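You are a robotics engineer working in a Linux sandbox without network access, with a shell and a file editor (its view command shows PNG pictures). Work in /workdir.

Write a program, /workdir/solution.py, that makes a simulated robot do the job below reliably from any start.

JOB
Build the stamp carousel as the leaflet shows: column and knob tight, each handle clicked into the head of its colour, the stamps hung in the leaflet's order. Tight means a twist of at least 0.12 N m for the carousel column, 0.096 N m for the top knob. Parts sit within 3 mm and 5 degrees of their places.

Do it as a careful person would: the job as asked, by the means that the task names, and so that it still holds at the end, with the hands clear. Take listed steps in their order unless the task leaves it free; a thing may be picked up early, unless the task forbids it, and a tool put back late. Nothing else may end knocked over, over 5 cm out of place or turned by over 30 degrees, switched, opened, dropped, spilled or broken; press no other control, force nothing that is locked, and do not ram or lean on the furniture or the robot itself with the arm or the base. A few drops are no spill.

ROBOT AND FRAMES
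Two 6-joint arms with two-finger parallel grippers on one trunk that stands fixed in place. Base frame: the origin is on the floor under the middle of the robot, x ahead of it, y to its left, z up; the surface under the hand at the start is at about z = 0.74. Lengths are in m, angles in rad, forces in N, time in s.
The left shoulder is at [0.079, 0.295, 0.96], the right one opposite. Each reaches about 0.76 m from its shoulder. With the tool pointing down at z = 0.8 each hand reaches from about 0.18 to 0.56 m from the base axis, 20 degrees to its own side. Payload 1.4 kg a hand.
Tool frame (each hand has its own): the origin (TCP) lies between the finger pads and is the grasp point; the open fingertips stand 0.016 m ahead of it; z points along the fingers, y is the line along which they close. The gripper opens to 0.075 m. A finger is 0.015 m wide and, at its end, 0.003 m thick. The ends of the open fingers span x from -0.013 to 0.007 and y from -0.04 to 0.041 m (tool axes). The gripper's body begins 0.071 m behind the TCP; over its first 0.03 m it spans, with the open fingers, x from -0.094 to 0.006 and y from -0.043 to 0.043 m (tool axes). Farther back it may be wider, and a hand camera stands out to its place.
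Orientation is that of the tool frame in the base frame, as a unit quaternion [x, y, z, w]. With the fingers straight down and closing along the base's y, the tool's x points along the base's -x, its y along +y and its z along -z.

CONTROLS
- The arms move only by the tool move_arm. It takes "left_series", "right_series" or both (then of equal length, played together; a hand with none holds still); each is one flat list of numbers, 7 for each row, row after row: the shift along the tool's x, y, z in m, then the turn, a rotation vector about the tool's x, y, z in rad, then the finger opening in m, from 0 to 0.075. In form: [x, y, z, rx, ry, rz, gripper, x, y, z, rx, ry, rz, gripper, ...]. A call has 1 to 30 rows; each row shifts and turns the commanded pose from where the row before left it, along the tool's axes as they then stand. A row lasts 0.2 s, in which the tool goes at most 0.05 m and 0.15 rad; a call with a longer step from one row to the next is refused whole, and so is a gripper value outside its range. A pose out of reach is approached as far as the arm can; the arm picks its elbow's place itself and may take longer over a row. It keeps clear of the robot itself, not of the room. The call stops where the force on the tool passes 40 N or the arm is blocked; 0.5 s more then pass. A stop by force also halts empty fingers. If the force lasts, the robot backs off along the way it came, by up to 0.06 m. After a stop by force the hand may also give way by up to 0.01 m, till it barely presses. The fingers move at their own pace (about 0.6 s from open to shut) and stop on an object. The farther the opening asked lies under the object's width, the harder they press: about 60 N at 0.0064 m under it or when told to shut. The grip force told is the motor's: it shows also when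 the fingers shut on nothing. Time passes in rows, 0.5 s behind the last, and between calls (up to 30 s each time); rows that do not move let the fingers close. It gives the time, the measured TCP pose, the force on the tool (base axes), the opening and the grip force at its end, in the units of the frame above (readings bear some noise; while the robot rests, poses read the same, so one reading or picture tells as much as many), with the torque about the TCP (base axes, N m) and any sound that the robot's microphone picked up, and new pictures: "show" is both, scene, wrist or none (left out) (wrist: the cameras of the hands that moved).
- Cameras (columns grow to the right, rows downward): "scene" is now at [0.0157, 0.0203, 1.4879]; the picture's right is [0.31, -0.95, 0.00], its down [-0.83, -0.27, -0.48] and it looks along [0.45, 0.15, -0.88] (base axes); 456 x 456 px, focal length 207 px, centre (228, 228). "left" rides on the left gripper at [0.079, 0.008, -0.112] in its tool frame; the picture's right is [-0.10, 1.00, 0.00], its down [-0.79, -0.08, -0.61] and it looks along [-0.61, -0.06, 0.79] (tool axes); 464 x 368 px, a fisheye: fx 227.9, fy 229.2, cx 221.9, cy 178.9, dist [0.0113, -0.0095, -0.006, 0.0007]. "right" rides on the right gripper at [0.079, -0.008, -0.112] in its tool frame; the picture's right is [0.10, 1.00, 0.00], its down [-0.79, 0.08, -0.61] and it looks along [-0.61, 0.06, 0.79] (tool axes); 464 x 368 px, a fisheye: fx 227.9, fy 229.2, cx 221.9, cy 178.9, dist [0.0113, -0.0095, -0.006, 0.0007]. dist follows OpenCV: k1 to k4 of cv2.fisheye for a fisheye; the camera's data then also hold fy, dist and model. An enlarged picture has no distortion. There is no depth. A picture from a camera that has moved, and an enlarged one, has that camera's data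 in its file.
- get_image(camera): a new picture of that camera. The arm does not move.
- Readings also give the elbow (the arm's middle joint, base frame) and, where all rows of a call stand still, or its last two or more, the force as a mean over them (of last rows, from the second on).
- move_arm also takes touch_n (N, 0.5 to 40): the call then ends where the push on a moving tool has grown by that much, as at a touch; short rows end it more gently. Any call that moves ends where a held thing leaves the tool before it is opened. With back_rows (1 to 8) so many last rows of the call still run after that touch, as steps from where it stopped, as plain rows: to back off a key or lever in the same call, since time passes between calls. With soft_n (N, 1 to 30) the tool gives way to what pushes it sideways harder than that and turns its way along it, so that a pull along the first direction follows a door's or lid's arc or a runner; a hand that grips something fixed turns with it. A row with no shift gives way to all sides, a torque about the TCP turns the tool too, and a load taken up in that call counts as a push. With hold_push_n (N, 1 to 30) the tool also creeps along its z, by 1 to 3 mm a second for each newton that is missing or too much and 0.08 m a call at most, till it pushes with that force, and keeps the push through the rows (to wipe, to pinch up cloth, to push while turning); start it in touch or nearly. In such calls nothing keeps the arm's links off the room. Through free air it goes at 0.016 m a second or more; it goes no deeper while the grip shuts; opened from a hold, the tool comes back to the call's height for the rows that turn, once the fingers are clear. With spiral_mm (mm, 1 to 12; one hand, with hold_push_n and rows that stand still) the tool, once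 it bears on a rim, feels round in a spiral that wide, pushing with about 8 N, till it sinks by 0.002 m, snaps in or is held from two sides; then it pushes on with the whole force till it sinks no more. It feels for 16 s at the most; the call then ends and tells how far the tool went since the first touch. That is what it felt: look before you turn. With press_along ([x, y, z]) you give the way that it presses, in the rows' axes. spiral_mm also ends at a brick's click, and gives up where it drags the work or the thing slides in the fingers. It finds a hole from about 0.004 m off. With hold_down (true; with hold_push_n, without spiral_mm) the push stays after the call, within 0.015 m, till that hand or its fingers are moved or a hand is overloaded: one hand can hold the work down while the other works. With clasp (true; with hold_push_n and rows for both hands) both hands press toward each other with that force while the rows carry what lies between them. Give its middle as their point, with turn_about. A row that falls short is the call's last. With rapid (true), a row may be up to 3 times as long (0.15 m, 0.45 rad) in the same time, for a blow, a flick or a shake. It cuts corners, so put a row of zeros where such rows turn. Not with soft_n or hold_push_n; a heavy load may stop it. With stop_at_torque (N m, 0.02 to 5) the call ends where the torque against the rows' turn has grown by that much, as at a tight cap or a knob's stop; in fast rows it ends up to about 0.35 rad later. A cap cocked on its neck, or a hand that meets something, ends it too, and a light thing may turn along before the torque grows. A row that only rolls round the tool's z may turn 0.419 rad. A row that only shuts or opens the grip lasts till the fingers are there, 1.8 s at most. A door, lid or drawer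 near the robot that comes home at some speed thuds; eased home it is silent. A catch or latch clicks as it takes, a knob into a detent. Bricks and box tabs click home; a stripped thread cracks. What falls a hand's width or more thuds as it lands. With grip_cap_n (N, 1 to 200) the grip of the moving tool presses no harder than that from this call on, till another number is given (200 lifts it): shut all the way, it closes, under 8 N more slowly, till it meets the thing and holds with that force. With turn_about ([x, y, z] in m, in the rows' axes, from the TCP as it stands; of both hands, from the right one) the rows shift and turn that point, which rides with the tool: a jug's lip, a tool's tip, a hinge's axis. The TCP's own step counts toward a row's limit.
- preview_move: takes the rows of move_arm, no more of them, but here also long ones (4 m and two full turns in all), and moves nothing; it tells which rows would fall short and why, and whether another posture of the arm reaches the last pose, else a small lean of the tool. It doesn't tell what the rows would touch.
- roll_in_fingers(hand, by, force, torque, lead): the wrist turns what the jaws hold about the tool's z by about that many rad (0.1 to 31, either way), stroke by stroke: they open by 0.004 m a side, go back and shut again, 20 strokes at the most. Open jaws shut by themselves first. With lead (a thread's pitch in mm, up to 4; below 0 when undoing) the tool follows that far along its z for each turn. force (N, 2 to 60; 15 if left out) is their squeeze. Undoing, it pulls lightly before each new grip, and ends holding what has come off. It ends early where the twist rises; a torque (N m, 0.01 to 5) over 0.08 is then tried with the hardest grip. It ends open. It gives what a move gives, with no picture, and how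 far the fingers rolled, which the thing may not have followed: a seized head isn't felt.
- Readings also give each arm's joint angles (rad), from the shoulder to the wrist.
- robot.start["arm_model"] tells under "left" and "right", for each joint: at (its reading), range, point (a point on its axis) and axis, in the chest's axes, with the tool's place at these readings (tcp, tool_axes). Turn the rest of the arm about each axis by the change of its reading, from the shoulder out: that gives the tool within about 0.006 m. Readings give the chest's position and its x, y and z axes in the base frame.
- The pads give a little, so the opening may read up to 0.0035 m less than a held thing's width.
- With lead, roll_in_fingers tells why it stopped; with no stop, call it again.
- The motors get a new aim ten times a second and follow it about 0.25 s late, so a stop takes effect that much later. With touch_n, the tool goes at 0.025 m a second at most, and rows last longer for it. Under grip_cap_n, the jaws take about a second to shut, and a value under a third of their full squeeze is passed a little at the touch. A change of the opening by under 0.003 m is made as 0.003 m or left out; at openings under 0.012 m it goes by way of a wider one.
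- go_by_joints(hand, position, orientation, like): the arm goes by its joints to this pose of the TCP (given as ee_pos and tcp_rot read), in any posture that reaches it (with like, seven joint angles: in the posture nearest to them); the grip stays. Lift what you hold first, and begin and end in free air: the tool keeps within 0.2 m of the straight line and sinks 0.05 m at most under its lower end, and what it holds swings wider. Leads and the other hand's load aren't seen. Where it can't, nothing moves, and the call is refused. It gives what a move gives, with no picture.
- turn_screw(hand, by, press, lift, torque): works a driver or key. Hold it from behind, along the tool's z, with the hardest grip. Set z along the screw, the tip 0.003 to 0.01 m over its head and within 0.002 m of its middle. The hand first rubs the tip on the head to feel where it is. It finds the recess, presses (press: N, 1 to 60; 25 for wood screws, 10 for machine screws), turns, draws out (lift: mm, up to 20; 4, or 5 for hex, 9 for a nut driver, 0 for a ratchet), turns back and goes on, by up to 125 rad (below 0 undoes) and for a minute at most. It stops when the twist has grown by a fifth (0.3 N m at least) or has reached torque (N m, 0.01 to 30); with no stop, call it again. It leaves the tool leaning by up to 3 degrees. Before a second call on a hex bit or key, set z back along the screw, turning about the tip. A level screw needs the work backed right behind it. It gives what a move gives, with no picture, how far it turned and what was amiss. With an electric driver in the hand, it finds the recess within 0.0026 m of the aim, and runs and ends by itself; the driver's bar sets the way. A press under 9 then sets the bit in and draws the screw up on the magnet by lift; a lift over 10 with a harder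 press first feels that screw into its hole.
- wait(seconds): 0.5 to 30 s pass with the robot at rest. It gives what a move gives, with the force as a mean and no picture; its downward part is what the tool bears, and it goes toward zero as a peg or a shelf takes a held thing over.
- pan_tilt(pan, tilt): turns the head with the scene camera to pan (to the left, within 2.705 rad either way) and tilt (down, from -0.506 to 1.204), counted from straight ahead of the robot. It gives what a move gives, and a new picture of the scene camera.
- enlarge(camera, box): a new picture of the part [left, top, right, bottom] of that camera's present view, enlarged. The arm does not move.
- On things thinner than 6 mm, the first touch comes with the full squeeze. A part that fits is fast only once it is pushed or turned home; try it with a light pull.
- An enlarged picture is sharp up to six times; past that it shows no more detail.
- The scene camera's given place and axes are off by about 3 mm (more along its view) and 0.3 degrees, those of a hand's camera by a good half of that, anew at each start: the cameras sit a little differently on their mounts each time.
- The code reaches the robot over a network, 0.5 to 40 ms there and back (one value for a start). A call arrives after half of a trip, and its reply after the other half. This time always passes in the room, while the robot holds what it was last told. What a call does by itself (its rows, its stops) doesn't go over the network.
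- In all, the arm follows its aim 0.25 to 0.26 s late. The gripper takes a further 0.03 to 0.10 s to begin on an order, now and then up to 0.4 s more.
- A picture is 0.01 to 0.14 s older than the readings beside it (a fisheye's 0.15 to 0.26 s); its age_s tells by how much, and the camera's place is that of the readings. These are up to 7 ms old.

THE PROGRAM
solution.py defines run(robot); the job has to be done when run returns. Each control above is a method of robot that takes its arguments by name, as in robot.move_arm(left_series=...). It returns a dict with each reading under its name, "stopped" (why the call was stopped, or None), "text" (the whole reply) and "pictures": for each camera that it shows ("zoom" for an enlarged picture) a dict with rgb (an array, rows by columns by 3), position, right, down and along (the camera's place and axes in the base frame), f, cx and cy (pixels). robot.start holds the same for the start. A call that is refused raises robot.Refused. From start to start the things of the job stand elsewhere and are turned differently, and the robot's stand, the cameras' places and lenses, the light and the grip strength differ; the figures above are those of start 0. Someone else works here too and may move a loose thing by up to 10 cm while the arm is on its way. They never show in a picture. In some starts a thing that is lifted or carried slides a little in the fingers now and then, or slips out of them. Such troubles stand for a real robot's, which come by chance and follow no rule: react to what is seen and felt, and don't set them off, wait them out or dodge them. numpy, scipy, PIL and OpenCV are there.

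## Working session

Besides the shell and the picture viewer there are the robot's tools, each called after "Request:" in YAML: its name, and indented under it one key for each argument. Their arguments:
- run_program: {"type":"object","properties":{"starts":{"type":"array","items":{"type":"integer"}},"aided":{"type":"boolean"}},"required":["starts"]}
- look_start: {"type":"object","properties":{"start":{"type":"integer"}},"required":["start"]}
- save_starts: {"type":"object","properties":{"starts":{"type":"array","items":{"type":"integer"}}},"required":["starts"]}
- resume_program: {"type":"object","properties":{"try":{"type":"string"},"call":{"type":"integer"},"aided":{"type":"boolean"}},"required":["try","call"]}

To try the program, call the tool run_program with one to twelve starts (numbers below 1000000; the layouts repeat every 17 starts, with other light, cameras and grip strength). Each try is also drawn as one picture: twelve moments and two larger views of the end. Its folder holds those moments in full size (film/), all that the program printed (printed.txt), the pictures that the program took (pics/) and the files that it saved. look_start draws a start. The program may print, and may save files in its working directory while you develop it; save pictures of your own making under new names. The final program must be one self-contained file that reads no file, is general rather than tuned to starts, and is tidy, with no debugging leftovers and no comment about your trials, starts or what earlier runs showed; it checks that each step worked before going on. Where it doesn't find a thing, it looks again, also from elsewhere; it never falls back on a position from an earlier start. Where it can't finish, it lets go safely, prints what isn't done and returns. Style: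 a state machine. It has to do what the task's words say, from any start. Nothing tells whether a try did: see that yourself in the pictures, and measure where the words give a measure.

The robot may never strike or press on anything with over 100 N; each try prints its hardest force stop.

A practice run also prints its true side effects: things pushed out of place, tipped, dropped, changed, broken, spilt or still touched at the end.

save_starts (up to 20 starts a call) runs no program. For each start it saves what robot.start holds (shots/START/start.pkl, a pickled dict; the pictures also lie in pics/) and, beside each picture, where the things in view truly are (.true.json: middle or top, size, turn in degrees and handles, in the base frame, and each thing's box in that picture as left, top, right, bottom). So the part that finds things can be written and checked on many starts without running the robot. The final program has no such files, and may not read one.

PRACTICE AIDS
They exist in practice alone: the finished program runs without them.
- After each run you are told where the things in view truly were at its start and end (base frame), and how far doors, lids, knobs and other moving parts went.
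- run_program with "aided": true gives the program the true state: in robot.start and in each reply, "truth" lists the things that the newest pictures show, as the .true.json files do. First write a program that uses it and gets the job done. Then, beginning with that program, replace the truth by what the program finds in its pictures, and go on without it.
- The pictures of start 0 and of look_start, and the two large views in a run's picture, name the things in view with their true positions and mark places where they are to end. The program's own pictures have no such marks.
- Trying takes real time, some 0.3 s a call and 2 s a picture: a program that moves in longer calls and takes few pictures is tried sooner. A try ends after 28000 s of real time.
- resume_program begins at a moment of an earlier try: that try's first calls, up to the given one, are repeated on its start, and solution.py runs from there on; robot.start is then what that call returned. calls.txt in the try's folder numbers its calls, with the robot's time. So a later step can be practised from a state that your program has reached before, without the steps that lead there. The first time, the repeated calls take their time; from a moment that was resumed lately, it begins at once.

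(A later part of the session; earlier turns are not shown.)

Request:
run_program:
  starts: [0,2,3,4,5,6,7,8]
  aided: true

```text
start 0: the program ran to its end; ended at 83 s after 46 calls; force stops 0; side effects: none; picture: runs/011_start0/film.png
truly, at the start (base frame, m): carousel foot middle [0.418, 0.264, 0.757], turned -169.0 degrees; stamp wheel middle [0.442, 0.45, 0.752], turned -17.0 degrees; brass collar middle [0.395, 0.112, 0.745], turned -8.0 degrees; stamp head middle [0.341, 0.029, 0.752], turned -74.0 degrees; stamp head middle [0.315, 0.183, 0.752], turned 6.0 degrees; stamp head middle [0.288, 0.089, 0.752], turned 155.0 degrees; stamp head middle [0.631, -0.178, 0.752], turned -127.0 degrees; stamp head middle [0.644, -0.008, 0.752], turned -115.0 degrees; stamp head middle [0.336, -0.175, 0.752], turned 66.0 degrees; carousel column middle [0.5, 0.063, 0.751], turned 134.0 degrees; top knob middle [0.551, 0.052, 0.754], turned 13.0 degrees; stamp handle middle [0.468, 0.13, 0.752], turned 138.0 degrees; stamp handle middle [0.3, -0.073, 0.752], turned 83.0 degrees; stamp handle middle [0.544, 0.262, 0.752], turned -136.0 degrees; stamp handle middle [0.374, -0.074, 0.752], turned 45.0 degrees; stamp handle middle [0.542, 0.159, 0.752], turned -82.0 degrees
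truly, at the end (base frame, m): carousel foot middle [0.418, 0.264, 0.757], turned -169.0 degrees; stamp wheel middle [0.442, 0.45, 0.752], turned -17.0 degrees; brass collar middle [0.395, 0.112, 0.745], turned -8.0 degrees; stamp head middle [0.341, 0.029, 0.752], turned -74.0 degrees; stamp head middle [0.315, 0.183, 0.752], turned 6.0 degrees; stamp head middle [0.288, 0.089, 0.752], turned 155.0 degrees; stamp head middle [0.631, -0.178, 0.752], turned -127.0 degrees; stamp head middle [0.644, -0.008, 0.752], turned -115.0 degrees; stamp head middle [0.336, -0.175, 0.752], turned 66.0 degrees; carousel column middle [0.5, 0.063, 0.751], turned 134.0 degrees; top knob middle [0.551, 0.052, 0.754], turned 13.0 degrees; stamp handle middle [0.468, 0.13, 0.752], turned 138.0 degrees; stamp handle middle [0.3, -0.073, 0.752], turned 83.0 degrees; stamp handle middle [0.544, 0.262, 0.752], turned -136.0 degrees; stamp handle middle [0.374, -0.074, 0.752], turned 45.0 degrees; stamp handle middle [0.542, 0.159, 0.752], turned -82.0 degrees

start 2: the program ran to its end; ended at 80 s after 46 calls; force stops 0; side effects: none; picture: runs/011_start2/film.png
truly, at the start (base frame, m): carousel foot middle [0.458, 0.078, 0.757], turned -3.0 degrees; stamp wheel middle [0.541, 0.35, 0.752], turned 18.0 degrees; brass collar middle [0.531, 0.2, 0.745], turned -131.0 degrees; stamp head middle [0.332, 0.068, 0.752], turned -180.0 degrees; stamp head middle [0.369, -0.306, 0.752], turned 154.0 degrees; stamp head middle [0.425, -0.206, 0.752], turned 147.0 degrees; stamp head middle [0.441, -0.298, 0.752], turned 47.0 degrees; stamp head middle [0.402, -0.15, 0.752], turned 63.0 degrees; stamp head middle [0.525, -0.02, 0.752], turned -129.0 degrees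; carousel column middle [0.629, 0.118, 0.751], turned -155.0 degrees; top knob middle [0.578, 0.147, 0.754], turned -72.0 degrees; stamp handle middle [0.535, -0.306, 0.752], turned -5.0 degrees; stamp handle middle [0.438, -0.091, 0.752], turned -45.0 degrees; stamp handle middle [0.616, -0.018, 0.752], turned 52.0 degrees; stamp handle middle [0.334, 0.232, 0.752], turned 64.0 degrees; stamp handle middle [0.693, -0.263, 0.752], turned 140.0 degrees
truly, at the end (base frame, m): carousel foot middle [0.458, 0.078, 0.757], turned -3.0 degrees; stamp wheel middle [0.541, 0.35, 0.752], turned 18.0 degrees; brass collar middle [0.531, 0.2, 0.745], turned -131.0 degrees; stamp head middle [0.332, 0.068, 0.752], turned -180.0 degrees; stamp head middle [0.369, -0.306, 0.752], turned 154.0 degrees; stamp head middle [0.425, -0.206, 0.752], turned 147.0 degrees; stamp head middle [0.441, -0.298, 0.752], turned 47.0 degrees; stamp head middle [0.402, -0.15, 0.752], turned 63.0 degrees; stamp head middle [0.525, -0.02, 0.752], turned -129.0 degrees; carousel column middle [0.629, 0.118, 0.751], turned -155.0 degrees; top knob middle [0.578, 0.147, 0.754], turned -72.0 degrees; stamp handle middle [0.535, -0.306, 0.752], turned -5.0 degrees; stamp handle middle [0.438, -0.091, 0.752], turned -45.0 degrees; stamp handle middle [0.616, -0.018, 0.752], turned 52.0 degrees; stamp handle middle [0.334, 0.232, 0.752], turned 64.0 degrees; stamp handle middle [0.693, -0.263, 0.752], turned 140.0 degrees

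start 3: the program ran to its end; ended at 83 s after 46 calls; force stops 0; side effects: none; picture: runs/011_start3/film.png
truly, at the start (base frame, m): carousel foot middle [0.56, 0.157, 0.757], turned 130.0 degrees; stamp wheel middle [0.5, 0.452, 0.752], turned -113.0 degrees; brass collar middle [0.524, 0.293, 0.745], turned 112.0 degrees; stamp head middle [0.353, 0.045, 0.752], turned 151.0 degrees; stamp head middle [0.453, -0.115, 0.752], turned 91.0 degrees; stamp head middle [0.414, -0.044, 0.752], turned 169.0 degrees; stamp head middle [0.693, -0.081, 0.752], turned 49.0 degrees; stamp head middle [0.335, -0.048, 0.752], turned 5.0 degrees; stamp head middle [0.339, -0.209, 0.752], turned 106.0 degrees; carousel column middle [0.355, 0.197, 0.751], turned -180.0 degrees; top knob middle [0.408, 0.108, 0.754], turned 54.0 degrees; stamp handle middle [0.51, -0.184, 0.752], turned -123.0 degrees; stamp handle middle [0.438, -0.221, 0.752], turned -118.0 degrees; stamp handle middle [0.413, 0.05, 0.752], turned -73.0 degrees; stamp handle middle [0.385, -0.125, 0.752], turned -97.0 degrees; stamp handle middle [0.432, 0.183, 0.752], turned -57.0 degrees
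truly, at the end (base frame, m): carousel foot middle [0.56, 0.157, 0.757], turned 130.0 degrees; stamp wheel middle [0.5, 0.452, 0.752], turned -113.0 degrees; brass collar middle [0.524, 0.293, 0.745], turned 112.0 degrees; stamp head middle [0.353, 0.045, 0.752], turned 151.0 degrees; stamp head middle [0.453, -0.115, 0.752], turned 91.0 degrees; stamp head middle [0.414, -0.044, 0.752], turned 169.0 degrees; stamp head middle [0.693, -0.081, 0.752], turned 49.0 degrees; stamp head middle [0.335, -0.048, 0.752], turned 5.0 degrees; stamp head middle [0.339, -0.209, 0.752], turned 106.0 degrees; carousel column middle [0.355, 0.197, 0.751], turned -180.0 degrees; top knob middle [0.408, 0.108, 0.754], turned 54.0 degrees; stamp handle middle [0.51, -0.184, 0.752], turned -123.0 degrees; stamp handle middle [0.438, -0.221, 0.752], turned -118.0 degrees; stamp handle middle [0.413, 0.05, 0.752], turned -73.0 degrees; stamp handle middle [0.705, -0.152, 0.752], turned 134.0 degrees; stamp handle middle [0.385, -0.125, 0.752], turned -97.0 degrees

start 4: the program ran to its end; ended at 82 s after 46 calls; force stops 0; side effects: none; picture: runs/011_start4/film.png
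truly, at the start (base frame, m): carousel foot middle [0.387, 0.126, 0.757], turned -2.0 degrees; stamp wheel middle [0.299, 0.315, 0.752], turned 163.0 degrees; brass collar middle [0.258, 0.153, 0.745], turned 158.0 degrees; stamp head middle [0.671, -0.225, 0.752], turned 176.0 degrees; stamp head middle [0.35, -0.127, 0.752], turned 40.0 degrees; stamp head middle [0.426, -0.242, 0.752], turned 107.0 degrees; stamp head middle [0.478, 0.027, 0.752], turned -60.0 degrees; stamp head middle [0.212, 0.028, 0.752], turned -135.0 degrees; stamp head middle [0.274, -0.081, 0.752], turned 103.0 degrees; carousel column middle [0.453, 0.272, 0.751], turned -21.0 degrees; top knob middle [0.244, 0.1, 0.754], turned -51.0 degrees; stamp handle middle [0.275, 0.003, 0.752], turned -171.0 degrees; stamp handle middle [0.268, -0.212, 0.752], turned -129.0 degrees; stamp handle middle [0.332, 0.025, 0.752], turned 174.0 degrees; stamp handle middle [0.397, 0.025, 0.752], turned 149.0 degrees; stamp handle middle [0.493, -0.248, 0.752], turned -80.0 degrees
truly, at the end (base frame, m): carousel foot middle [0.387, 0.126, 0.757], turned -2.0 degrees; stamp wheel middle [0.299, 0.315, 0.752], turned 163.0 degrees; brass collar middle [0.258, 0.153, 0.745], turned 158.0 degrees; stamp head middle [0.671, -0.225, 0.752], turned 176.0 degrees; stamp head middle [0.35, -0.127, 0.752], turned 40.0 degrees; stamp head middle [0.426, -0.242, 0.752], turned 107.0 degrees; stamp head middle [0.478, 0.027, 0.752], turned -60.0 degrees; stamp head middle [0.212, 0.028, 0.752], turned -135.0 degrees; stamp head middle [0.274, -0.081, 0.752], turned 103.0 degrees; carousel column middle [0.453, 0.272, 0.751], turned -21.0 degrees; top knob middle [0.244, 0.1, 0.754], turned -51.0 degrees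; stamp handle middle [0.275, 0.003, 0.752], turned -171.0 degrees; stamp handle middle [0.268, -0.212, 0.752], turned -129.0 degrees; stamp handle middle [0.332, 0.025, 0.752], turned 174.0 degrees; stamp handle middle [0.397, 0.025, 0.752], turned 149.0 degrees; stamp handle middle [0.493, -0.248, 0.752], turned -80.0 degrees

start 5: the program ran to its end; ended at 82 s after 46 calls; force stops 0; side effects: none; picture: runs/011_start5/film.png
truly, at the start (base frame, m): carousel foot middle [0.43, 0.06, 0.757], turned -90.0 degrees; stamp wheel middle [0.499, 0.358, 0.752], turned 92.0 degrees; brass collar middle [0.489, -0.031, 0.745], turned 43.0 degrees; stamp head middle [0.275, -0.259, 0.752], turned 141.0 degrees; stamp head middle [0.398, -0.137, 0.752], turned 76.0 degrees; stamp head middle [0.341, 0.028, 0.752], turned -116.0 degrees; stamp head middle [0.394, -0.283, 0.752], turned 13.0 degrees; stamp head middle [0.399, -0.048, 0.752], turned 156.0 degrees; stamp head middle [0.34, -0.17, 0.752], turned -71.0 degrees; carousel column middle [0.34, 0.243, 0.751], turned -170.0 degrees; top knob middle [0.535, 0.038, 0.754], turned 142.0 degrees; stamp handle middle [0.273, 0.115, 0.752], turned 165.0 degrees; stamp handle middle [0.55, 0.181, 0.752], turned -38.0 degrees; stamp handle middle [0.471, 0.206, 0.752], turned -86.0 degrees; stamp handle middle [0.55, -0.039, 0.752], turned 176.0 degrees; stamp handle middle [0.702, -0.242, 0.752], turned 119.0 degrees
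truly, at the end (base frame, m): carousel foot middle [0.43, 0.06, 0.757], turned -90.0 degrees; stamp wheel middle [0.499, 0.358, 0.752], turned 92.0 degrees; brass collar middle [0.489, -0.031, 0.745], turned 43.0 degrees; stamp head middle [0.275, -0.259, 0.752], turned 141.0 degrees; stamp head middle [0.398, -0.137, 0.752], turned 76.0 degrees; stamp head middle [0.341, 0.028, 0.752], turned -116.0 degrees; stamp head middle [0.394, -0.283, 0.752], turned 13.0 degrees; stamp head middle [0.399, -0.048, 0.752], turned 156.0 degrees; stamp head middle [0.34, -0.17, 0.752], turned -71.0 degrees; carousel column middle [0.34, 0.243, 0.751], turned -170.0 degrees; top knob middle [0.535, 0.038, 0.754], turned 142.0 degrees; stamp handle middle [0.273, 0.115, 0.752], turned 165.0 degrees; stamp handle middle [0.55, 0.181, 0.752], turned -38.0 degrees; stamp handle middle [0.471, 0.206, 0.752], turned -86.0 degrees; stamp handle middle [0.55, -0.039, 0.752], turned 176.0 degrees; stamp handle middle [0.702, -0.242, 0.752], turned 119.0 degrees

start 6: the program ran to its end; ended at 81 s after 46 calls; force stops 0; side effects: none; picture: runs/011_start6/film.png
truly, at the start (base frame, m): carousel foot middle [0.527, 0.201, 0.757], turned -79.0 degrees; stamp wheel middle [0.398, 0.403, 0.752], turned -144.0 degrees; brass collar middle [0.469, 0.018, 0.745], turned 163.0 degrees; stamp head middle [0.318, -0.091, 0.752], turned 168.0 degrees; stamp head middle [0.369, -0.183, 0.752], turned -163.0 degrees; stamp head middle [0.412, 0.251, 0.752], turned 98.0 degrees; stamp head middle [0.614, -0.188, 0.752], turned 108.0 degrees; stamp head middle [0.375, -0.068, 0.752], turned 123.0 degrees; stamp head middle [0.445, 0.076, 0.752], turned 151.0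 degrees; carousel column middle [0.323, 0.113, 0.751], turned -176.0 degrees; top knob middle [0.549, 0.367, 0.754], turned 134.0 degrees; stamp handle middle [0.444, -0.157, 0.752], turned -13.0 degrees; stamp handle middle [0.524, -0.187, 0.752], turned 47.0 degrees; stamp handle middle [0.592, 0.025, 0.778], turned -90.0 degrees; stamp handle middle [0.319, -0.005, 0.752], turned 124.0 degrees; stamp handle middle [0.708, -0.103, 0.752], turned -102.0 degrees
truly, at the end (base frame, m): carousel foot middle [0.527, 0.201, 0.757], turned -79.0 degrees; stamp wheel middle [0.398, 0.403, 0.752], turned -144.0 degrees; brass collar middle [0.469, 0.018, 0.745], turned 163.0 degrees; stamp head middle [0.318, -0.091, 0.752], turned 168.0 degrees; stamp head middle [0.369, -0.183, 0.752], turned -163.0 degrees; stamp head middle [0.412, 0.251, 0.752], turned 98.0 degrees; stamp head middle [0.614, -0.188, 0.752], turned 108.0 degrees; stamp head middle [0.375, -0.068, 0.752], turned 123.0 degrees; stamp head middle [0.445, 0.076, 0.752], turned 151.0 degrees; carousel column middle [0.323, 0.113, 0.751], turned -176.0 degrees; top knob middle [0.549, 0.367, 0.754], turned 134.0 degrees; stamp handle middle [0.444, -0.157, 0.752], turned -13.0 degrees; stamp handle middle [0.524, -0.187, 0.752], turned 47.0 degrees; stamp handle middle [0.592, 0.025, 0.778], turned -90.0 degrees; stamp handle middle [0.319, -0.005, 0.752], turned 124.0 degrees; stamp handle middle [0.708, -0.103, 0.752], turned -102.0 degrees

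start 7: the program ran to its end; ended at 83 s after 46 calls; force stops 0; side effects: none; picture: runs/011_start7/film.png
truly, at the start (base frame, m): carousel foot middle [0.478, 0.188, 0.757], turned -87.0 degrees; stamp wheel middle [0.453, 0.444, 0.752], turned -84.0 degrees; brass collar middle [0.515, 0.08, 0.745], turned 138.0 degrees; stamp head middle [0.381, 0.165, 0.752], turned 2.0 degrees; stamp head middle [0.405, -0.105, 0.752], turned -45.0 degrees; stamp head middle [0.607, 0.151, 0.752], turned 61.0 degrees; stamp head middle [0.435, -0.18, 0.752], turned -169.0 degrees; stamp head middle [0.389, 0.068, 0.752], turned 139.0 degrees; carousel column middle [0.343, 0.352, 0.751], turned -20.0 degrees; top knob middle [0.327, 0.401, 0.754], turned -102.0 degrees; stamp handle middle [0.433, -0.026, 0.752], turned -56.0 degrees; stamp handle middle [0.344, -0.042, 0.752], turned -151.0 degrees; stamp handle middle [0.583, 0.067, 0.752], turned 170.0 degrees; stamp handle middle [0.545, 0.297, 0.752], turned 132.0 degrees; stamp handle middle [0.37, -0.174, 0.752], turned 46.0 degrees; stamp handle middle [0.681, -0.109, 0.752], turned 17.0 degrees
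truly, at the end (base frame, m): carousel foot middle [0.478, 0.188, 0.757], turned -87.0 degrees; stamp wheel middle [0.453, 0.444, 0.752], turned -84.0 degrees; brass collar middle [0.515, 0.08, 0.745], turned 138.0 degrees; stamp head middle [0.381, 0.165, 0.752], turned 2.0 degrees; stamp head middle [0.405, -0.105, 0.752], turned -45.0 degrees; stamp head middle [0.607, 0.151, 0.752], turned 61.0 degrees; stamp head middle [0.435, -0.18, 0.752], turned -169.0 degrees; stamp head middle [0.748, -0.143, 0.752], turned 12.0 degrees; stamp head middle [0.389, 0.068, 0.752], turned 139.0 degrees; carousel column middle [0.343, 0.352, 0.751], turned -20.0 degrees; top knob middle [0.327, 0.401, 0.754], turned -102.0 degrees; stamp handle middle [0.433, -0.026, 0.752], turned -56.0 degrees; stamp handle middle [0.344, -0.042, 0.752], turned -151.0 degrees; stamp handle middle [0.583, 0.067, 0.752], turned 170.0 degrees; stamp handle middle [0.545, 0.297, 0.752], turned 132.0 degrees; stamp handle middle [0.37, -0.174, 0.752], turned 46.0 degrees

start 8: the program ran to its end; ended at 80 s after 46 calls; force stops 0; side effects: none; picture: runs/011_start8/film.png
truly, at the start (base frame, m): carousel foot middle [0.496, 0.145, 0.757], turned 86.0 degrees; stamp wheel middle [0.439, 0.347, 0.752], turned 61.0 degrees; brass collar middle [0.313, 0.012, 0.745], turned -18.0 degrees; stamp head middle [0.463, 0.017, 0.752], turned -175.0 degrees; stamp head middle [0.312, 0.2, 0.752], turned 164.0 degrees; stamp head middle [0.333, -0.178, 0.752], turned -82.0 degrees; stamp head middle [0.71, -0.163, 0.752], turned -47.0 degrees; stamp head middle [0.651, -0.225, 0.752], turned 119.0 degrees; stamp head middle [0.285, -0.047, 0.752], turned 137.0 degrees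; carousel column middle [0.519, 0.023, 0.751], turned -46.0 degrees; top knob middle [0.377, 0.19, 0.754], turned 101.0 degrees; stamp handle middle [0.374, 0.081, 0.752], turned -115.0 degrees; stamp handle middle [0.399, -0.111, 0.752], turned -105.0 degrees; stamp handle middle [0.397, -0.236, 0.752], turned -153.0 degrees; stamp handle middle [0.263, 0.125, 0.752], turned 50.0 degrees; stamp handle middle [0.401, -0.008, 0.752], turned 58.0 degrees
truly, at the end (base frame, m): carousel foot middle [0.496, 0.145, 0.757], turned 86.0 degrees; stamp wheel middle [0.439, 0.347, 0.752], turned 61.0 degrees; brass collar middle [0.313, 0.012, 0.745], turned -18.0 degrees; stamp head middle [0.463, 0.017, 0.752], turned -175.0 degrees; stamp head middle [0.312, 0.2, 0.752], turned 164.0 degrees; stamp head middle [0.333, -0.178, 0.752], turned -82.0 degrees; stamp head middle [0.71, -0.163, 0.752], turned -47.0 degrees; stamp head middle [0.651, -0.225, 0.752], turned 119.0 degrees; stamp head middle [0.285, -0.047, 0.752], turned 137.0 degrees; carousel column middle [0.519, 0.023, 0.751], turned -46.0 degrees; top knob middle [0.377, 0.19, 0.754], turned 101.0 degrees; stamp handle middle [0.374, 0.081, 0.752], turned -115.0 degrees; stamp handle middle [0.399, -0.111, 0.752], turned -105.0 degrees; stamp handle middle [0.397, -0.236, 0.752], turned -153.0 degrees; stamp handle middle [0.263, 0.125, 0.752], turned 50.0 degrees; stamp handle middle [0.401, -0.008, 0.752], turned 58.0 degrees
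```

Request:
run_program:
  starts: [9,10,11,12,13,14,15,16]
  aided: true

```text
start 9: the program ran to its end; ended at 83 s after 46 calls; force stops 0; side effects: none; picture: runs/012_start9/film.png
truly, at the start (base frame, m): carousel foot middle [0.48, 0.16, 0.757], turned -90.0 degrees; stamp wheel middle [0.43, 0.455, 0.752], turned -109.0 degrees; brass collar middle [0.623, 0.199, 0.745], turned -78.0 degrees; stamp head middle [0.429, -0.11, 0.752], turned -50.0 degrees; stamp head middle [0.654, -0.18, 0.752], turned -69.0 degrees; stamp head middle [0.351, 0.101, 0.752], turned 79.0 degrees; stamp head middle [0.575, 0.064, 0.752], turned 114.0 degrees; stamp head middle [0.423, -0.005, 0.752], turned 177.0 degrees; stamp head middle [0.588, -0.194, 0.752], turned 22.0 degrees; carousel column middle [0.464, 0.046, 0.751], turned -99.0 degrees; top knob middle [0.514, 0.281, 0.754], turned 45.0 degrees; stamp handle middle [0.392, 0.271, 0.752], turned 133.0 degrees; stamp handle middle [0.338, -0.078, 0.752], turned -108.0 degrees; stamp handle middle [0.6, 0.136, 0.752], turned -148.0 degrees; stamp handle middle [0.352, 0.012, 0.752], turned -106.0 degrees; stamp handle middle [0.703, -0.092, 0.752], turned -11.0 degrees
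truly, at the end (base frame, m): carousel foot middle [0.48, 0.16, 0.757], turned -90.0 degrees; stamp wheel middle [0.43, 0.455, 0.752], turned -109.0 degrees; brass collar middle [0.623, 0.199, 0.745], turned -78.0 degrees; stamp head middle [0.429, -0.11, 0.752], turned -50.0 degrees; stamp head middle [0.654, -0.18, 0.752], turned -69.0 degrees; stamp head middle [0.351, 0.101, 0.752], turned 79.0 degrees; stamp head middle [0.575, 0.064, 0.752], turned 114.0 degrees; stamp head middle [0.423, -0.005, 0.752], turned 177.0 degrees; stamp head middle [0.588, -0.194, 0.752], turned 22.0 degrees; carousel column middle [0.464, 0.046, 0.751], turned -99.0 degrees; top knob middle [0.514, 0.281, 0.754], turned 45.0 degrees; stamp handle middle [0.392, 0.271, 0.752], turned 133.0 degrees; stamp handle middle [0.338, -0.078, 0.752], turned -108.0 degrees; stamp handle middle [0.6, 0.136, 0.752], turned -148.0 degrees; stamp handle middle [0.352, 0.012, 0.752], turned -106.0 degrees; stamp handle middle [0.703, -0.092, 0.752], turned -11.0 degrees

start 10: the program ran to its end; ended at 83 s after 46 calls; force stops 0; side effects: none; picture: runs/012_start10/film.png
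truly, at the start (base frame, m): carousel foot middle [0.461, 0.191, 0.757], turned 31.0 degrees; stamp wheel middle [0.455, 0.457, 0.752], turned -107.0 degrees; brass collar middle [0.283, 0.335, 0.745], turned -109.0 degrees; stamp head middle [0.336, -0.186, 0.752], turned -170.0 degrees; stamp head middle [0.409, -0.164, 0.752], turned -114.0 degrees; stamp head middle [0.515, 0.081, 0.752], turned -104.0 degrees; stamp head middle [0.381, -0.106, 0.752], turned 29.0 degrees; stamp head middle [0.412, -0.002, 0.752], turned 80.0 degrees; stamp head middle [0.408, 0.055, 0.752], turned 89.0 degrees; carousel column middle [0.467, 0.313, 0.751], turned -41.0 degrees; top knob middle [0.333, 0.299, 0.754], turned -168.0 degrees; stamp handle middle [0.256, 0.162, 0.748], turned -142.0 degrees; stamp handle middle [0.636, -0.215, 0.752], turned -164.0 degrees; stamp handle middle [0.695, -0.094, 0.752], turned -89.0 degrees; stamp handle middle [0.335, 0.16, 0.752], turned 126.0 degrees; stamp handle middle [0.339, -0.009, 0.752], turned -103.0 degrees
truly, at the end (base frame, m): carousel foot middle [0.461, 0.191, 0.757], turned 31.0 degrees; stamp wheel middle [0.455, 0.457, 0.752], turned -107.0 degrees; brass collar middle [0.283, 0.335, 0.745], turned -109.0 degrees; stamp head middle [0.336, -0.186, 0.752], turned -170.0 degrees; stamp head middle [0.409, -0.164, 0.752], turned -114.0 degrees; stamp head middle [0.515, 0.081, 0.752], turned -104.0 degrees; stamp head middle [0.381, -0.106, 0.752], turned 29.0 degrees; stamp head middle [0.412, -0.002, 0.752], turned 80.0 degrees; stamp head middle [0.408, 0.055, 0.752], turned 89.0 degrees; carousel column middle [0.467, 0.313, 0.751], turned -41.0 degrees; top knob middle [0.333, 0.299, 0.754], turned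 -168.0 degrees; stamp handle middle [0.256, 0.162, 0.748], turned -142.0 degrees; stamp handle middle [0.636, -0.215, 0.752], turned -164.0 degrees; stamp handle middle [0.695, -0.094, 0.752], turned -89.0 degrees; stamp handle middle [0.335, 0.16, 0.752], turned 126.0 degrees; stamp handle middle [0.339, -0.009, 0.752], turned -103.0 degrees

start 11: the program ran to its end; ended at 83 s after 46 calls; force stops 0; side effects: none; picture: runs/012_start11/film.png
truly, at the start (base frame, m): carousel foot middle [0.378, 0.133, 0.757], turned -89.0 degrees; stamp wheel middle [0.361, 0.317, 0.752], turned -3.0 degrees; brass collar middle [0.221, 0.2, 0.745], turned 26.0 degrees; stamp head middle [0.351, -0.122, 0.752], turned -68.0 degrees; stamp head middle [0.387, -0.234, 0.752], turned -105.0 degrees; stamp head middle [0.497, 0.101, 0.752], turned 81.0 degrees; stamp head middle [0.266, 0.064, 0.752], turned 142.0 degrees; stamp head middle [0.256, -0.127, 0.752], turned -107.0 degrees; stamp head middle [0.276, 0.131, 0.752], turned 42.0 degrees; carousel column middle [0.504, 0.175, 0.751], turned 57.0 degrees; top knob middle [0.242, 0.253, 0.754], turned -81.0 degrees; stamp handle middle [0.491, 0.033, 0.752], turned 41.0 degrees; stamp handle middle [0.623, -0.186, 0.752], turned -24.0 degrees; stamp handle middle [0.504, -0.24, 0.752], turned 6.0 degrees; stamp handle middle [0.388, 0.017, 0.752], turned -157.0 degrees; stamp handle middle [0.322, -0.208, 0.752], turned -139.0 degrees
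truly, at the end (base frame, m): carousel foot middle [0.378, 0.133, 0.757], turned -89.0 degrees; stamp wheel middle [0.361, 0.317, 0.752], turned -3.0 degrees; brass collar middle [0.221, 0.2, 0.745], turned 26.0 degrees; stamp head middle [0.351, -0.122, 0.752], turned -68.0 degrees; stamp head middle [0.387, -0.234, 0.752], turned -105.0 degrees; stamp head middle [0.497, 0.101, 0.752], turned 81.0 degrees; stamp head middle [0.266, 0.064, 0.752], turned 142.0 degrees; stamp head middle [0.256, -0.127, 0.752], turned -107.0 degrees; stamp head middle [0.276, 0.131, 0.752], turned 42.0 degrees; carousel column middle [0.504, 0.175, 0.751], turned 57.0 degrees; top knob middle [0.242, 0.253, 0.754], turned -81.0 degrees; stamp handle middle [0.491, 0.033, 0.752], turned 41.0 degrees; stamp handle middle [0.623, -0.186, 0.752], turned -24.0 degrees; stamp handle middle [0.504, -0.24, 0.752], turned 6.0 degrees; stamp handle middle [0.388, 0.017, 0.752], turned -157.0 degrees; stamp handle middle [0.322, -0.208, 0.752], turned -139.0 degrees

start 12: the program ran to its end; ended at 82 s after 46 calls; force stops 0; side effects: none; picture: runs/012_start12/film.png
truly, at the start (base frame, m): carousel foot middle [0.43, 0.11, 0.757], turned -90.0 degrees; stamp wheel middle [0.389, 0.388, 0.752], turned 26.0 degrees; brass collar middle [0.384, 0.201, 0.745], turned 13.0 degrees; stamp head middle [0.349, -0.075, 0.752], turned -8.0 degrees; stamp head middle [0.322, -0.026, 0.752], turned -87.0 degrees; stamp head middle [0.334, -0.153, 0.752], turned -174.0 degrees; stamp head middle [0.402, -0.151, 0.752], turned 65.0 degrees; stamp head middle [0.399, -0.24, 0.752], turned 133.0 degrees; stamp head middle [0.613, -0.116, 0.752], turned -11.0 degrees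; carousel column middle [0.511, 0.204, 0.751], turned -105.0 degrees; top knob middle [0.294, 0.242, 0.754], turned -58.0 degrees; stamp handle middle [0.571, 0.183, 0.752], turned -180.0 degrees; stamp handle middle [0.469, -0.235, 0.752], turned 30.0 degrees; stamp handle middle [0.578, 0.1, 0.752], turned -111.0 degrees; stamp handle middle [0.461, 0.025, 0.752], turned 9.0 degrees; stamp handle middle [0.311, -0.23, 0.752], turned -70.0 degrees
truly, at the end (base frame, m): carousel foot middle [0.43, 0.11, 0.757], turned -90.0 degrees; stamp wheel middle [0.389, 0.388, 0.752], turned 26.0 degrees; brass collar middle [0.384, 0.201, 0.745], turned 13.0 degrees; stamp head middle [0.349, -0.075, 0.752], turned -8.0 degrees; stamp head middle [0.322, -0.026, 0.752], turned -87.0 degrees; stamp head middle [0.334, -0.153, 0.752], turned -174.0 degrees; stamp head middle [0.402, -0.151, 0.752], turned 65.0 degrees; stamp head middle [0.399, -0.24, 0.752], turned 133.0 degrees; stamp head middle [0.613, -0.116, 0.752], turned -11.0 degrees; carousel column middle [0.511, 0.204, 0.751], turned -105.0 degrees; top knob middle [0.294, 0.242, 0.754], turned -58.0 degrees; stamp handle middle [0.571, 0.183, 0.752], turned -180.0 degrees; stamp handle middle [0.469, -0.235, 0.752], turned 30.0 degrees; stamp handle middle [0.578, 0.1, 0.752], turned -111.0 degrees; stamp handle middle [0.461, 0.025, 0.752], turned 9.0 degrees; stamp handle middle [0.311, -0.23, 0.752], turned -70.0 degrees

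start 13: the program ran to its end; ended at 83 s after 46 calls; force stops 0; side effects: none; picture: runs/012_start13/film.png
truly, at the start (base frame, m): carousel foot middle [0.487, 0.153, 0.757], turned -94.0 degrees; stamp wheel middle [0.546, 0.343, 0.752], turned -113.0 degrees; brass collar middle [0.342, 0.159, 0.745], turned 30.0 degrees; stamp head middle [0.375, -0.035, 0.752], turned 130.0 degrees; stamp head middle [0.592, 0.106, 0.752], turned -159.0 degrees; stamp head middle [0.529, 0.036, 0.752], turned -96.0 degrees; stamp head middle [0.37, 0.023, 0.752], turned -171.0 degrees; stamp head middle [0.348, -0.136, 0.752], turned -47.0 degrees; carousel column middle [0.338, 0.237, 0.749], turned 97.0 degrees; top knob middle [0.614, 0.023, 0.754], turned -52.0 degrees; stamp handle middle [0.517, -0.241, 0.752], turned -86.0 degrees; stamp handle middle [0.452, -0.049, 0.752], turned 58.0 degrees; stamp handle middle [0.452, 0.043, 0.752], turned 112.0 degrees; stamp handle middle [0.414, -0.226, 0.752], turned -149.0 degrees; stamp handle middle [0.436, -0.151, 0.752], turned 14.0 degrees; stamp handle middle [0.609, 0.183, 0.752], turned -157.0 degrees
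truly, at the end (base frame, m): carousel foot middle [0.487, 0.153, 0.757], turned -94.0 degrees; stamp wheel middle [0.546, 0.343, 0.752], turned -113.0 degrees; brass collar middle [0.342, 0.159, 0.745], turned 30.0 degrees; stamp head middle [0.375, -0.035, 0.752], turned 130.0 degrees; stamp head middle [0.698, -0.196, 0.752], turned -114.0 degrees; stamp head middle [0.592, 0.106, 0.752], turned -159.0 degrees; stamp head middle [0.529, 0.036, 0.752], turned -96.0 degrees; stamp head middle [0.37, 0.023, 0.752], turned -171.0 degrees; stamp head middle [0.348, -0.136, 0.752], turned -47.0 degrees; carousel column middle [0.338, 0.237, 0.749], turned 97.0 degrees; top knob middle [0.614, 0.023, 0.754], turned -52.0 degrees; stamp handle middle [0.517, -0.241, 0.752], turned -86.0 degrees; stamp handle middle [0.452, -0.049, 0.752], turned 58.0 degrees; stamp handle middle [0.452, 0.043, 0.752], turned 112.0 degrees; stamp handle middle [0.414, -0.226, 0.752], turned -149.0 degrees; stamp handle middle [0.436, -0.151, 0.752], turned 14.0 degrees

start 14: the program ran to its end; ended at 82 s after 46 calls; force stops 0; side effects: none; picture: runs/012_start14/film.png
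truly, at the start (base frame, m): carousel foot middle [0.527, 0.073, 0.757], turned 14.0 degrees; stamp wheel middle [0.439, 0.349, 0.752], turned 172.0 degrees; brass collar middle [0.546, 0.215, 0.745], turned -139.0 degrees; stamp head middle [0.397, 0.026, 0.752], turned 113.0 degrees; stamp head middle [0.389, -0.075, 0.752], turned 126.0 degrees; stamp head middle [0.411, -0.226, 0.752], turned 105.0 degrees; stamp head middle [0.715, -0.217, 0.752], turned -167.0 degrees; stamp head middle [0.31, -0.091, 0.752], turned -16.0 degrees; stamp head middle [0.415, -0.163, 0.752], turned -5.0 degrees; carousel column middle [0.398, 0.174, 0.751], turned 174.0 degrees; top knob middle [0.292, 0.089, 0.754], turned 142.0 degrees; stamp handle middle [0.337, 0.021, 0.752], turned 152.0 degrees; stamp handle middle [0.254, -0.178, 0.747], turned -148.0 degrees; stamp handle middle [0.475, -0.312, 0.752], turned -136.0 degrees; stamp handle middle [0.361, -0.171, 0.752], turned -89.0 degrees; stamp handle middle [0.63, -0.27, 0.752], turned 3.0 degrees
truly, at the end (base frame, m): carousel foot middle [0.527, 0.073, 0.757], turned 14.0 degrees; stamp wheel middle [0.439, 0.349, 0.752], turned 172.0 degrees; brass collar middle [0.546, 0.215, 0.745], turned -139.0 degrees; stamp head middle [0.397, 0.026, 0.752], turned 113.0 degrees; stamp head middle [0.389, -0.075, 0.752], turned 126.0 degrees; stamp head middle [0.411, -0.226, 0.752], turned 105.0 degrees; stamp head middle [0.715, -0.217, 0.752], turned -167.0 degrees; stamp head middle [0.31, -0.091, 0.752], turned -16.0 degrees; stamp head middle [0.415, -0.163, 0.752], turned -5.0 degrees; carousel column middle [0.398, 0.174, 0.751], turned 174.0 degrees; top knob middle [0.292, 0.089, 0.754], turned 142.0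 degrees; stamp handle middle [0.337, 0.021, 0.752], turned 152.0 degrees; stamp handle middle [0.254, -0.178, 0.747], turned -148.0 degrees; stamp handle middle [0.475, -0.312, 0.752], turned -136.0 degrees; stamp handle middle [0.361, -0.171, 0.752], turned -89.0 degrees; stamp handle middle [0.63, -0.27, 0.752], turned 3.0 degrees

start 15: the program ran to its end; ended at 83 s after 46 calls; force stops 0; side effects: none; picture: runs/012_start15/film.png
truly, at the start (base frame, m): carousel foot middle [0.442, 0.214, 0.757], turned 156.0 degrees; stamp wheel middle [0.524, 0.427, 0.752], turned -101.0 degrees; brass collar middle [0.548, 0.174, 0.745], turned 94.0 degrees; stamp head middle [0.454, -0.19, 0.752], turned -175.0 degrees; stamp head middle [0.512, 0.093, 0.752], turned 135.0 degrees; stamp head middle [0.398, -0.167, 0.752], turned 105.0 degrees; stamp head middle [0.634, 0.091, 0.752], turned -92.0 degrees; stamp head middle [0.435, -0.009, 0.752], turned -90.0 degrees; stamp head middle [0.438, -0.067, 0.752], turned -129.0 degrees; carousel column middle [0.579, 0.281, 0.751], turned 54.0 degrees; top knob middle [0.336, 0.174, 0.754], turned -95.0 degrees; stamp handle middle [0.388, 0.047, 0.752], turned -160.0 degrees; stamp handle middle [0.664, -0.189, 0.752], turned 83.0 degrees; stamp handle middle [0.596, 0.161, 0.752], turned -83.0 degrees; stamp handle middle [0.353, -0.04, 0.752], turned -147.0 degrees; stamp handle middle [0.576, 0.08, 0.752], turned -63.0 degrees
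truly, at the end (base frame, m): carousel foot middle [0.442, 0.214, 0.757], turned 156.0 degrees; stamp wheel middle [0.524, 0.427, 0.752], turned -101.0 degrees; brass collar middle [0.548, 0.174, 0.745], turned 94.0 degrees; stamp head middle [0.454, -0.19, 0.752], turned -175.0 degrees; stamp head middle [0.512, 0.093, 0.752], turned 135.0 degrees; stamp head middle [0.398, -0.167, 0.752], turned 105.0 degrees; stamp head middle [0.634, 0.091, 0.752], turned -92.0 degrees; stamp head middle [0.435, -0.009, 0.752], turned -90.0 degrees; stamp head middle [0.438, -0.067, 0.752], turned -129.0 degrees; carousel column middle [0.579, 0.281, 0.751], turned 54.0 degrees; top knob middle [0.336, 0.174, 0.754], turned -95.0 degrees; stamp handle middle [0.388, 0.047, 0.752], turned -160.0 degrees; stamp handle middle [0.664, -0.189, 0.752], turned 83.0 degrees; stamp handle middle [0.596, 0.161, 0.752], turned -83.0 degrees; stamp handle middle [0.353, -0.04, 0.752], turned -147.0 degrees; stamp handle middle [0.576, 0.08, 0.752], turned -63.0 degrees

start 16: the program ran to its end; ended at 80 s after 46 calls; force stops 0; side effects: none; picture: runs/012_start16/film.png
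truly, at the start (base frame, m): carousel foot middle [0.437, 0.137, 0.757], turned -11.0 degrees; stamp wheel middle [0.497, 0.394, 0.752], turned 179.0 degrees; brass collar middle [0.356, 0.39, 0.745], turned 92.0 degrees; stamp head middle [0.27, 0.16, 0.752], turned 95.0 degrees; stamp head middle [0.594, -0.245, 0.752], turned 174.0 degrees; stamp head middle [0.364, -0.189, 0.752], turned 2.0 degrees; stamp head middle [0.567, 0.012, 0.752], turned -74.0 degrees; stamp head middle [0.287, 0.024, 0.752], turned -105.0 degrees; stamp head middle [0.395, -0.134, 0.752], turned 153.0 degrees; carousel column middle [0.327, 0.146, 0.751], turned -165.0 degrees; top knob middle [0.384, 0.311, 0.754], turned -94.0 degrees; stamp handle middle [0.54, 0.119, 0.752], turned -94.0 degrees; stamp handle middle [0.67, -0.17, 0.752], turned 93.0 degrees; stamp handle middle [0.501, -0.235, 0.752], turned 156.0 degrees; stamp handle middle [0.4, -0.058, 0.752], turned -99.0 degrees; stamp handle middle [0.309, -0.037, 0.752], turned -155.0 degrees
truly, at the end (base frame, m): carousel foot middle [0.437, 0.137, 0.757], turned -11.0 degrees; stamp wheel middle [0.497, 0.394, 0.752], turned 179.0 degrees; brass collar middle [0.356, 0.39, 0.745], turned 92.0 degrees; stamp head middle [0.27, 0.16, 0.752], turned 95.0 degrees; stamp head middle [0.594, -0.245, 0.752], turned 174.0 degrees; stamp head middle [0.364, -0.189, 0.752], turned 2.0 degrees; stamp head middle [0.567, 0.012, 0.752], turned -74.0 degrees; stamp head middle [0.287, 0.024, 0.752], turned -105.0 degrees; stamp head middle [0.395, -0.134, 0.752], turned 153.0 degrees; carousel column middle [0.327, 0.146, 0.751], turned -165.0 degrees; top knob middle [0.384, 0.311, 0.754], turned -94.0 degrees; stamp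 handle middle [0.54, 0.119, 0.752], turned -94.0 degrees; stamp handle middle [0.67, -0.17, 0.752], turned 93.0 degrees; stamp handle middle [0.501, -0.235, 0.752], turned 156.0 degrees; stamp handle middle [0.4, -0.058, 0.752], turned -99.0 degrees; stamp handle middle [0.309, -0.037, 0.752], turned -155.0 degrees
```

```bash
cd /workdir; ls; ls dev dev/src; wc -l dev/src/*; ls runs | tail -30
```

```text
dev
mont.py
pics
runs
shots
solution.py
start0
tmp
dev:
__pycache__
build.py
exp.py
hand.py
kin.py
kin0.py
lib.py
pl.py
rect.py
shapes.py
src
t.py
t2.py
vis.py

dev/src:
10_geometry.py
20_vision.py
30_arm.py
  186 dev/src/10_geometry.py
  223 dev/src/20_vision.py
  187 dev/src/30_arm.py
  596 total
002_start0
003_start1
004_start1
005_start1
006_start1
007_start1
008_start1
009_start1
010_start1
011_start0
011_start2
011_start3
011_start4
011_start5
011_start6
011_start7
011_start8
012_start10
012_start11
012_start12
012_start13
012_start14
012_start15
012_start16
012_start9
```

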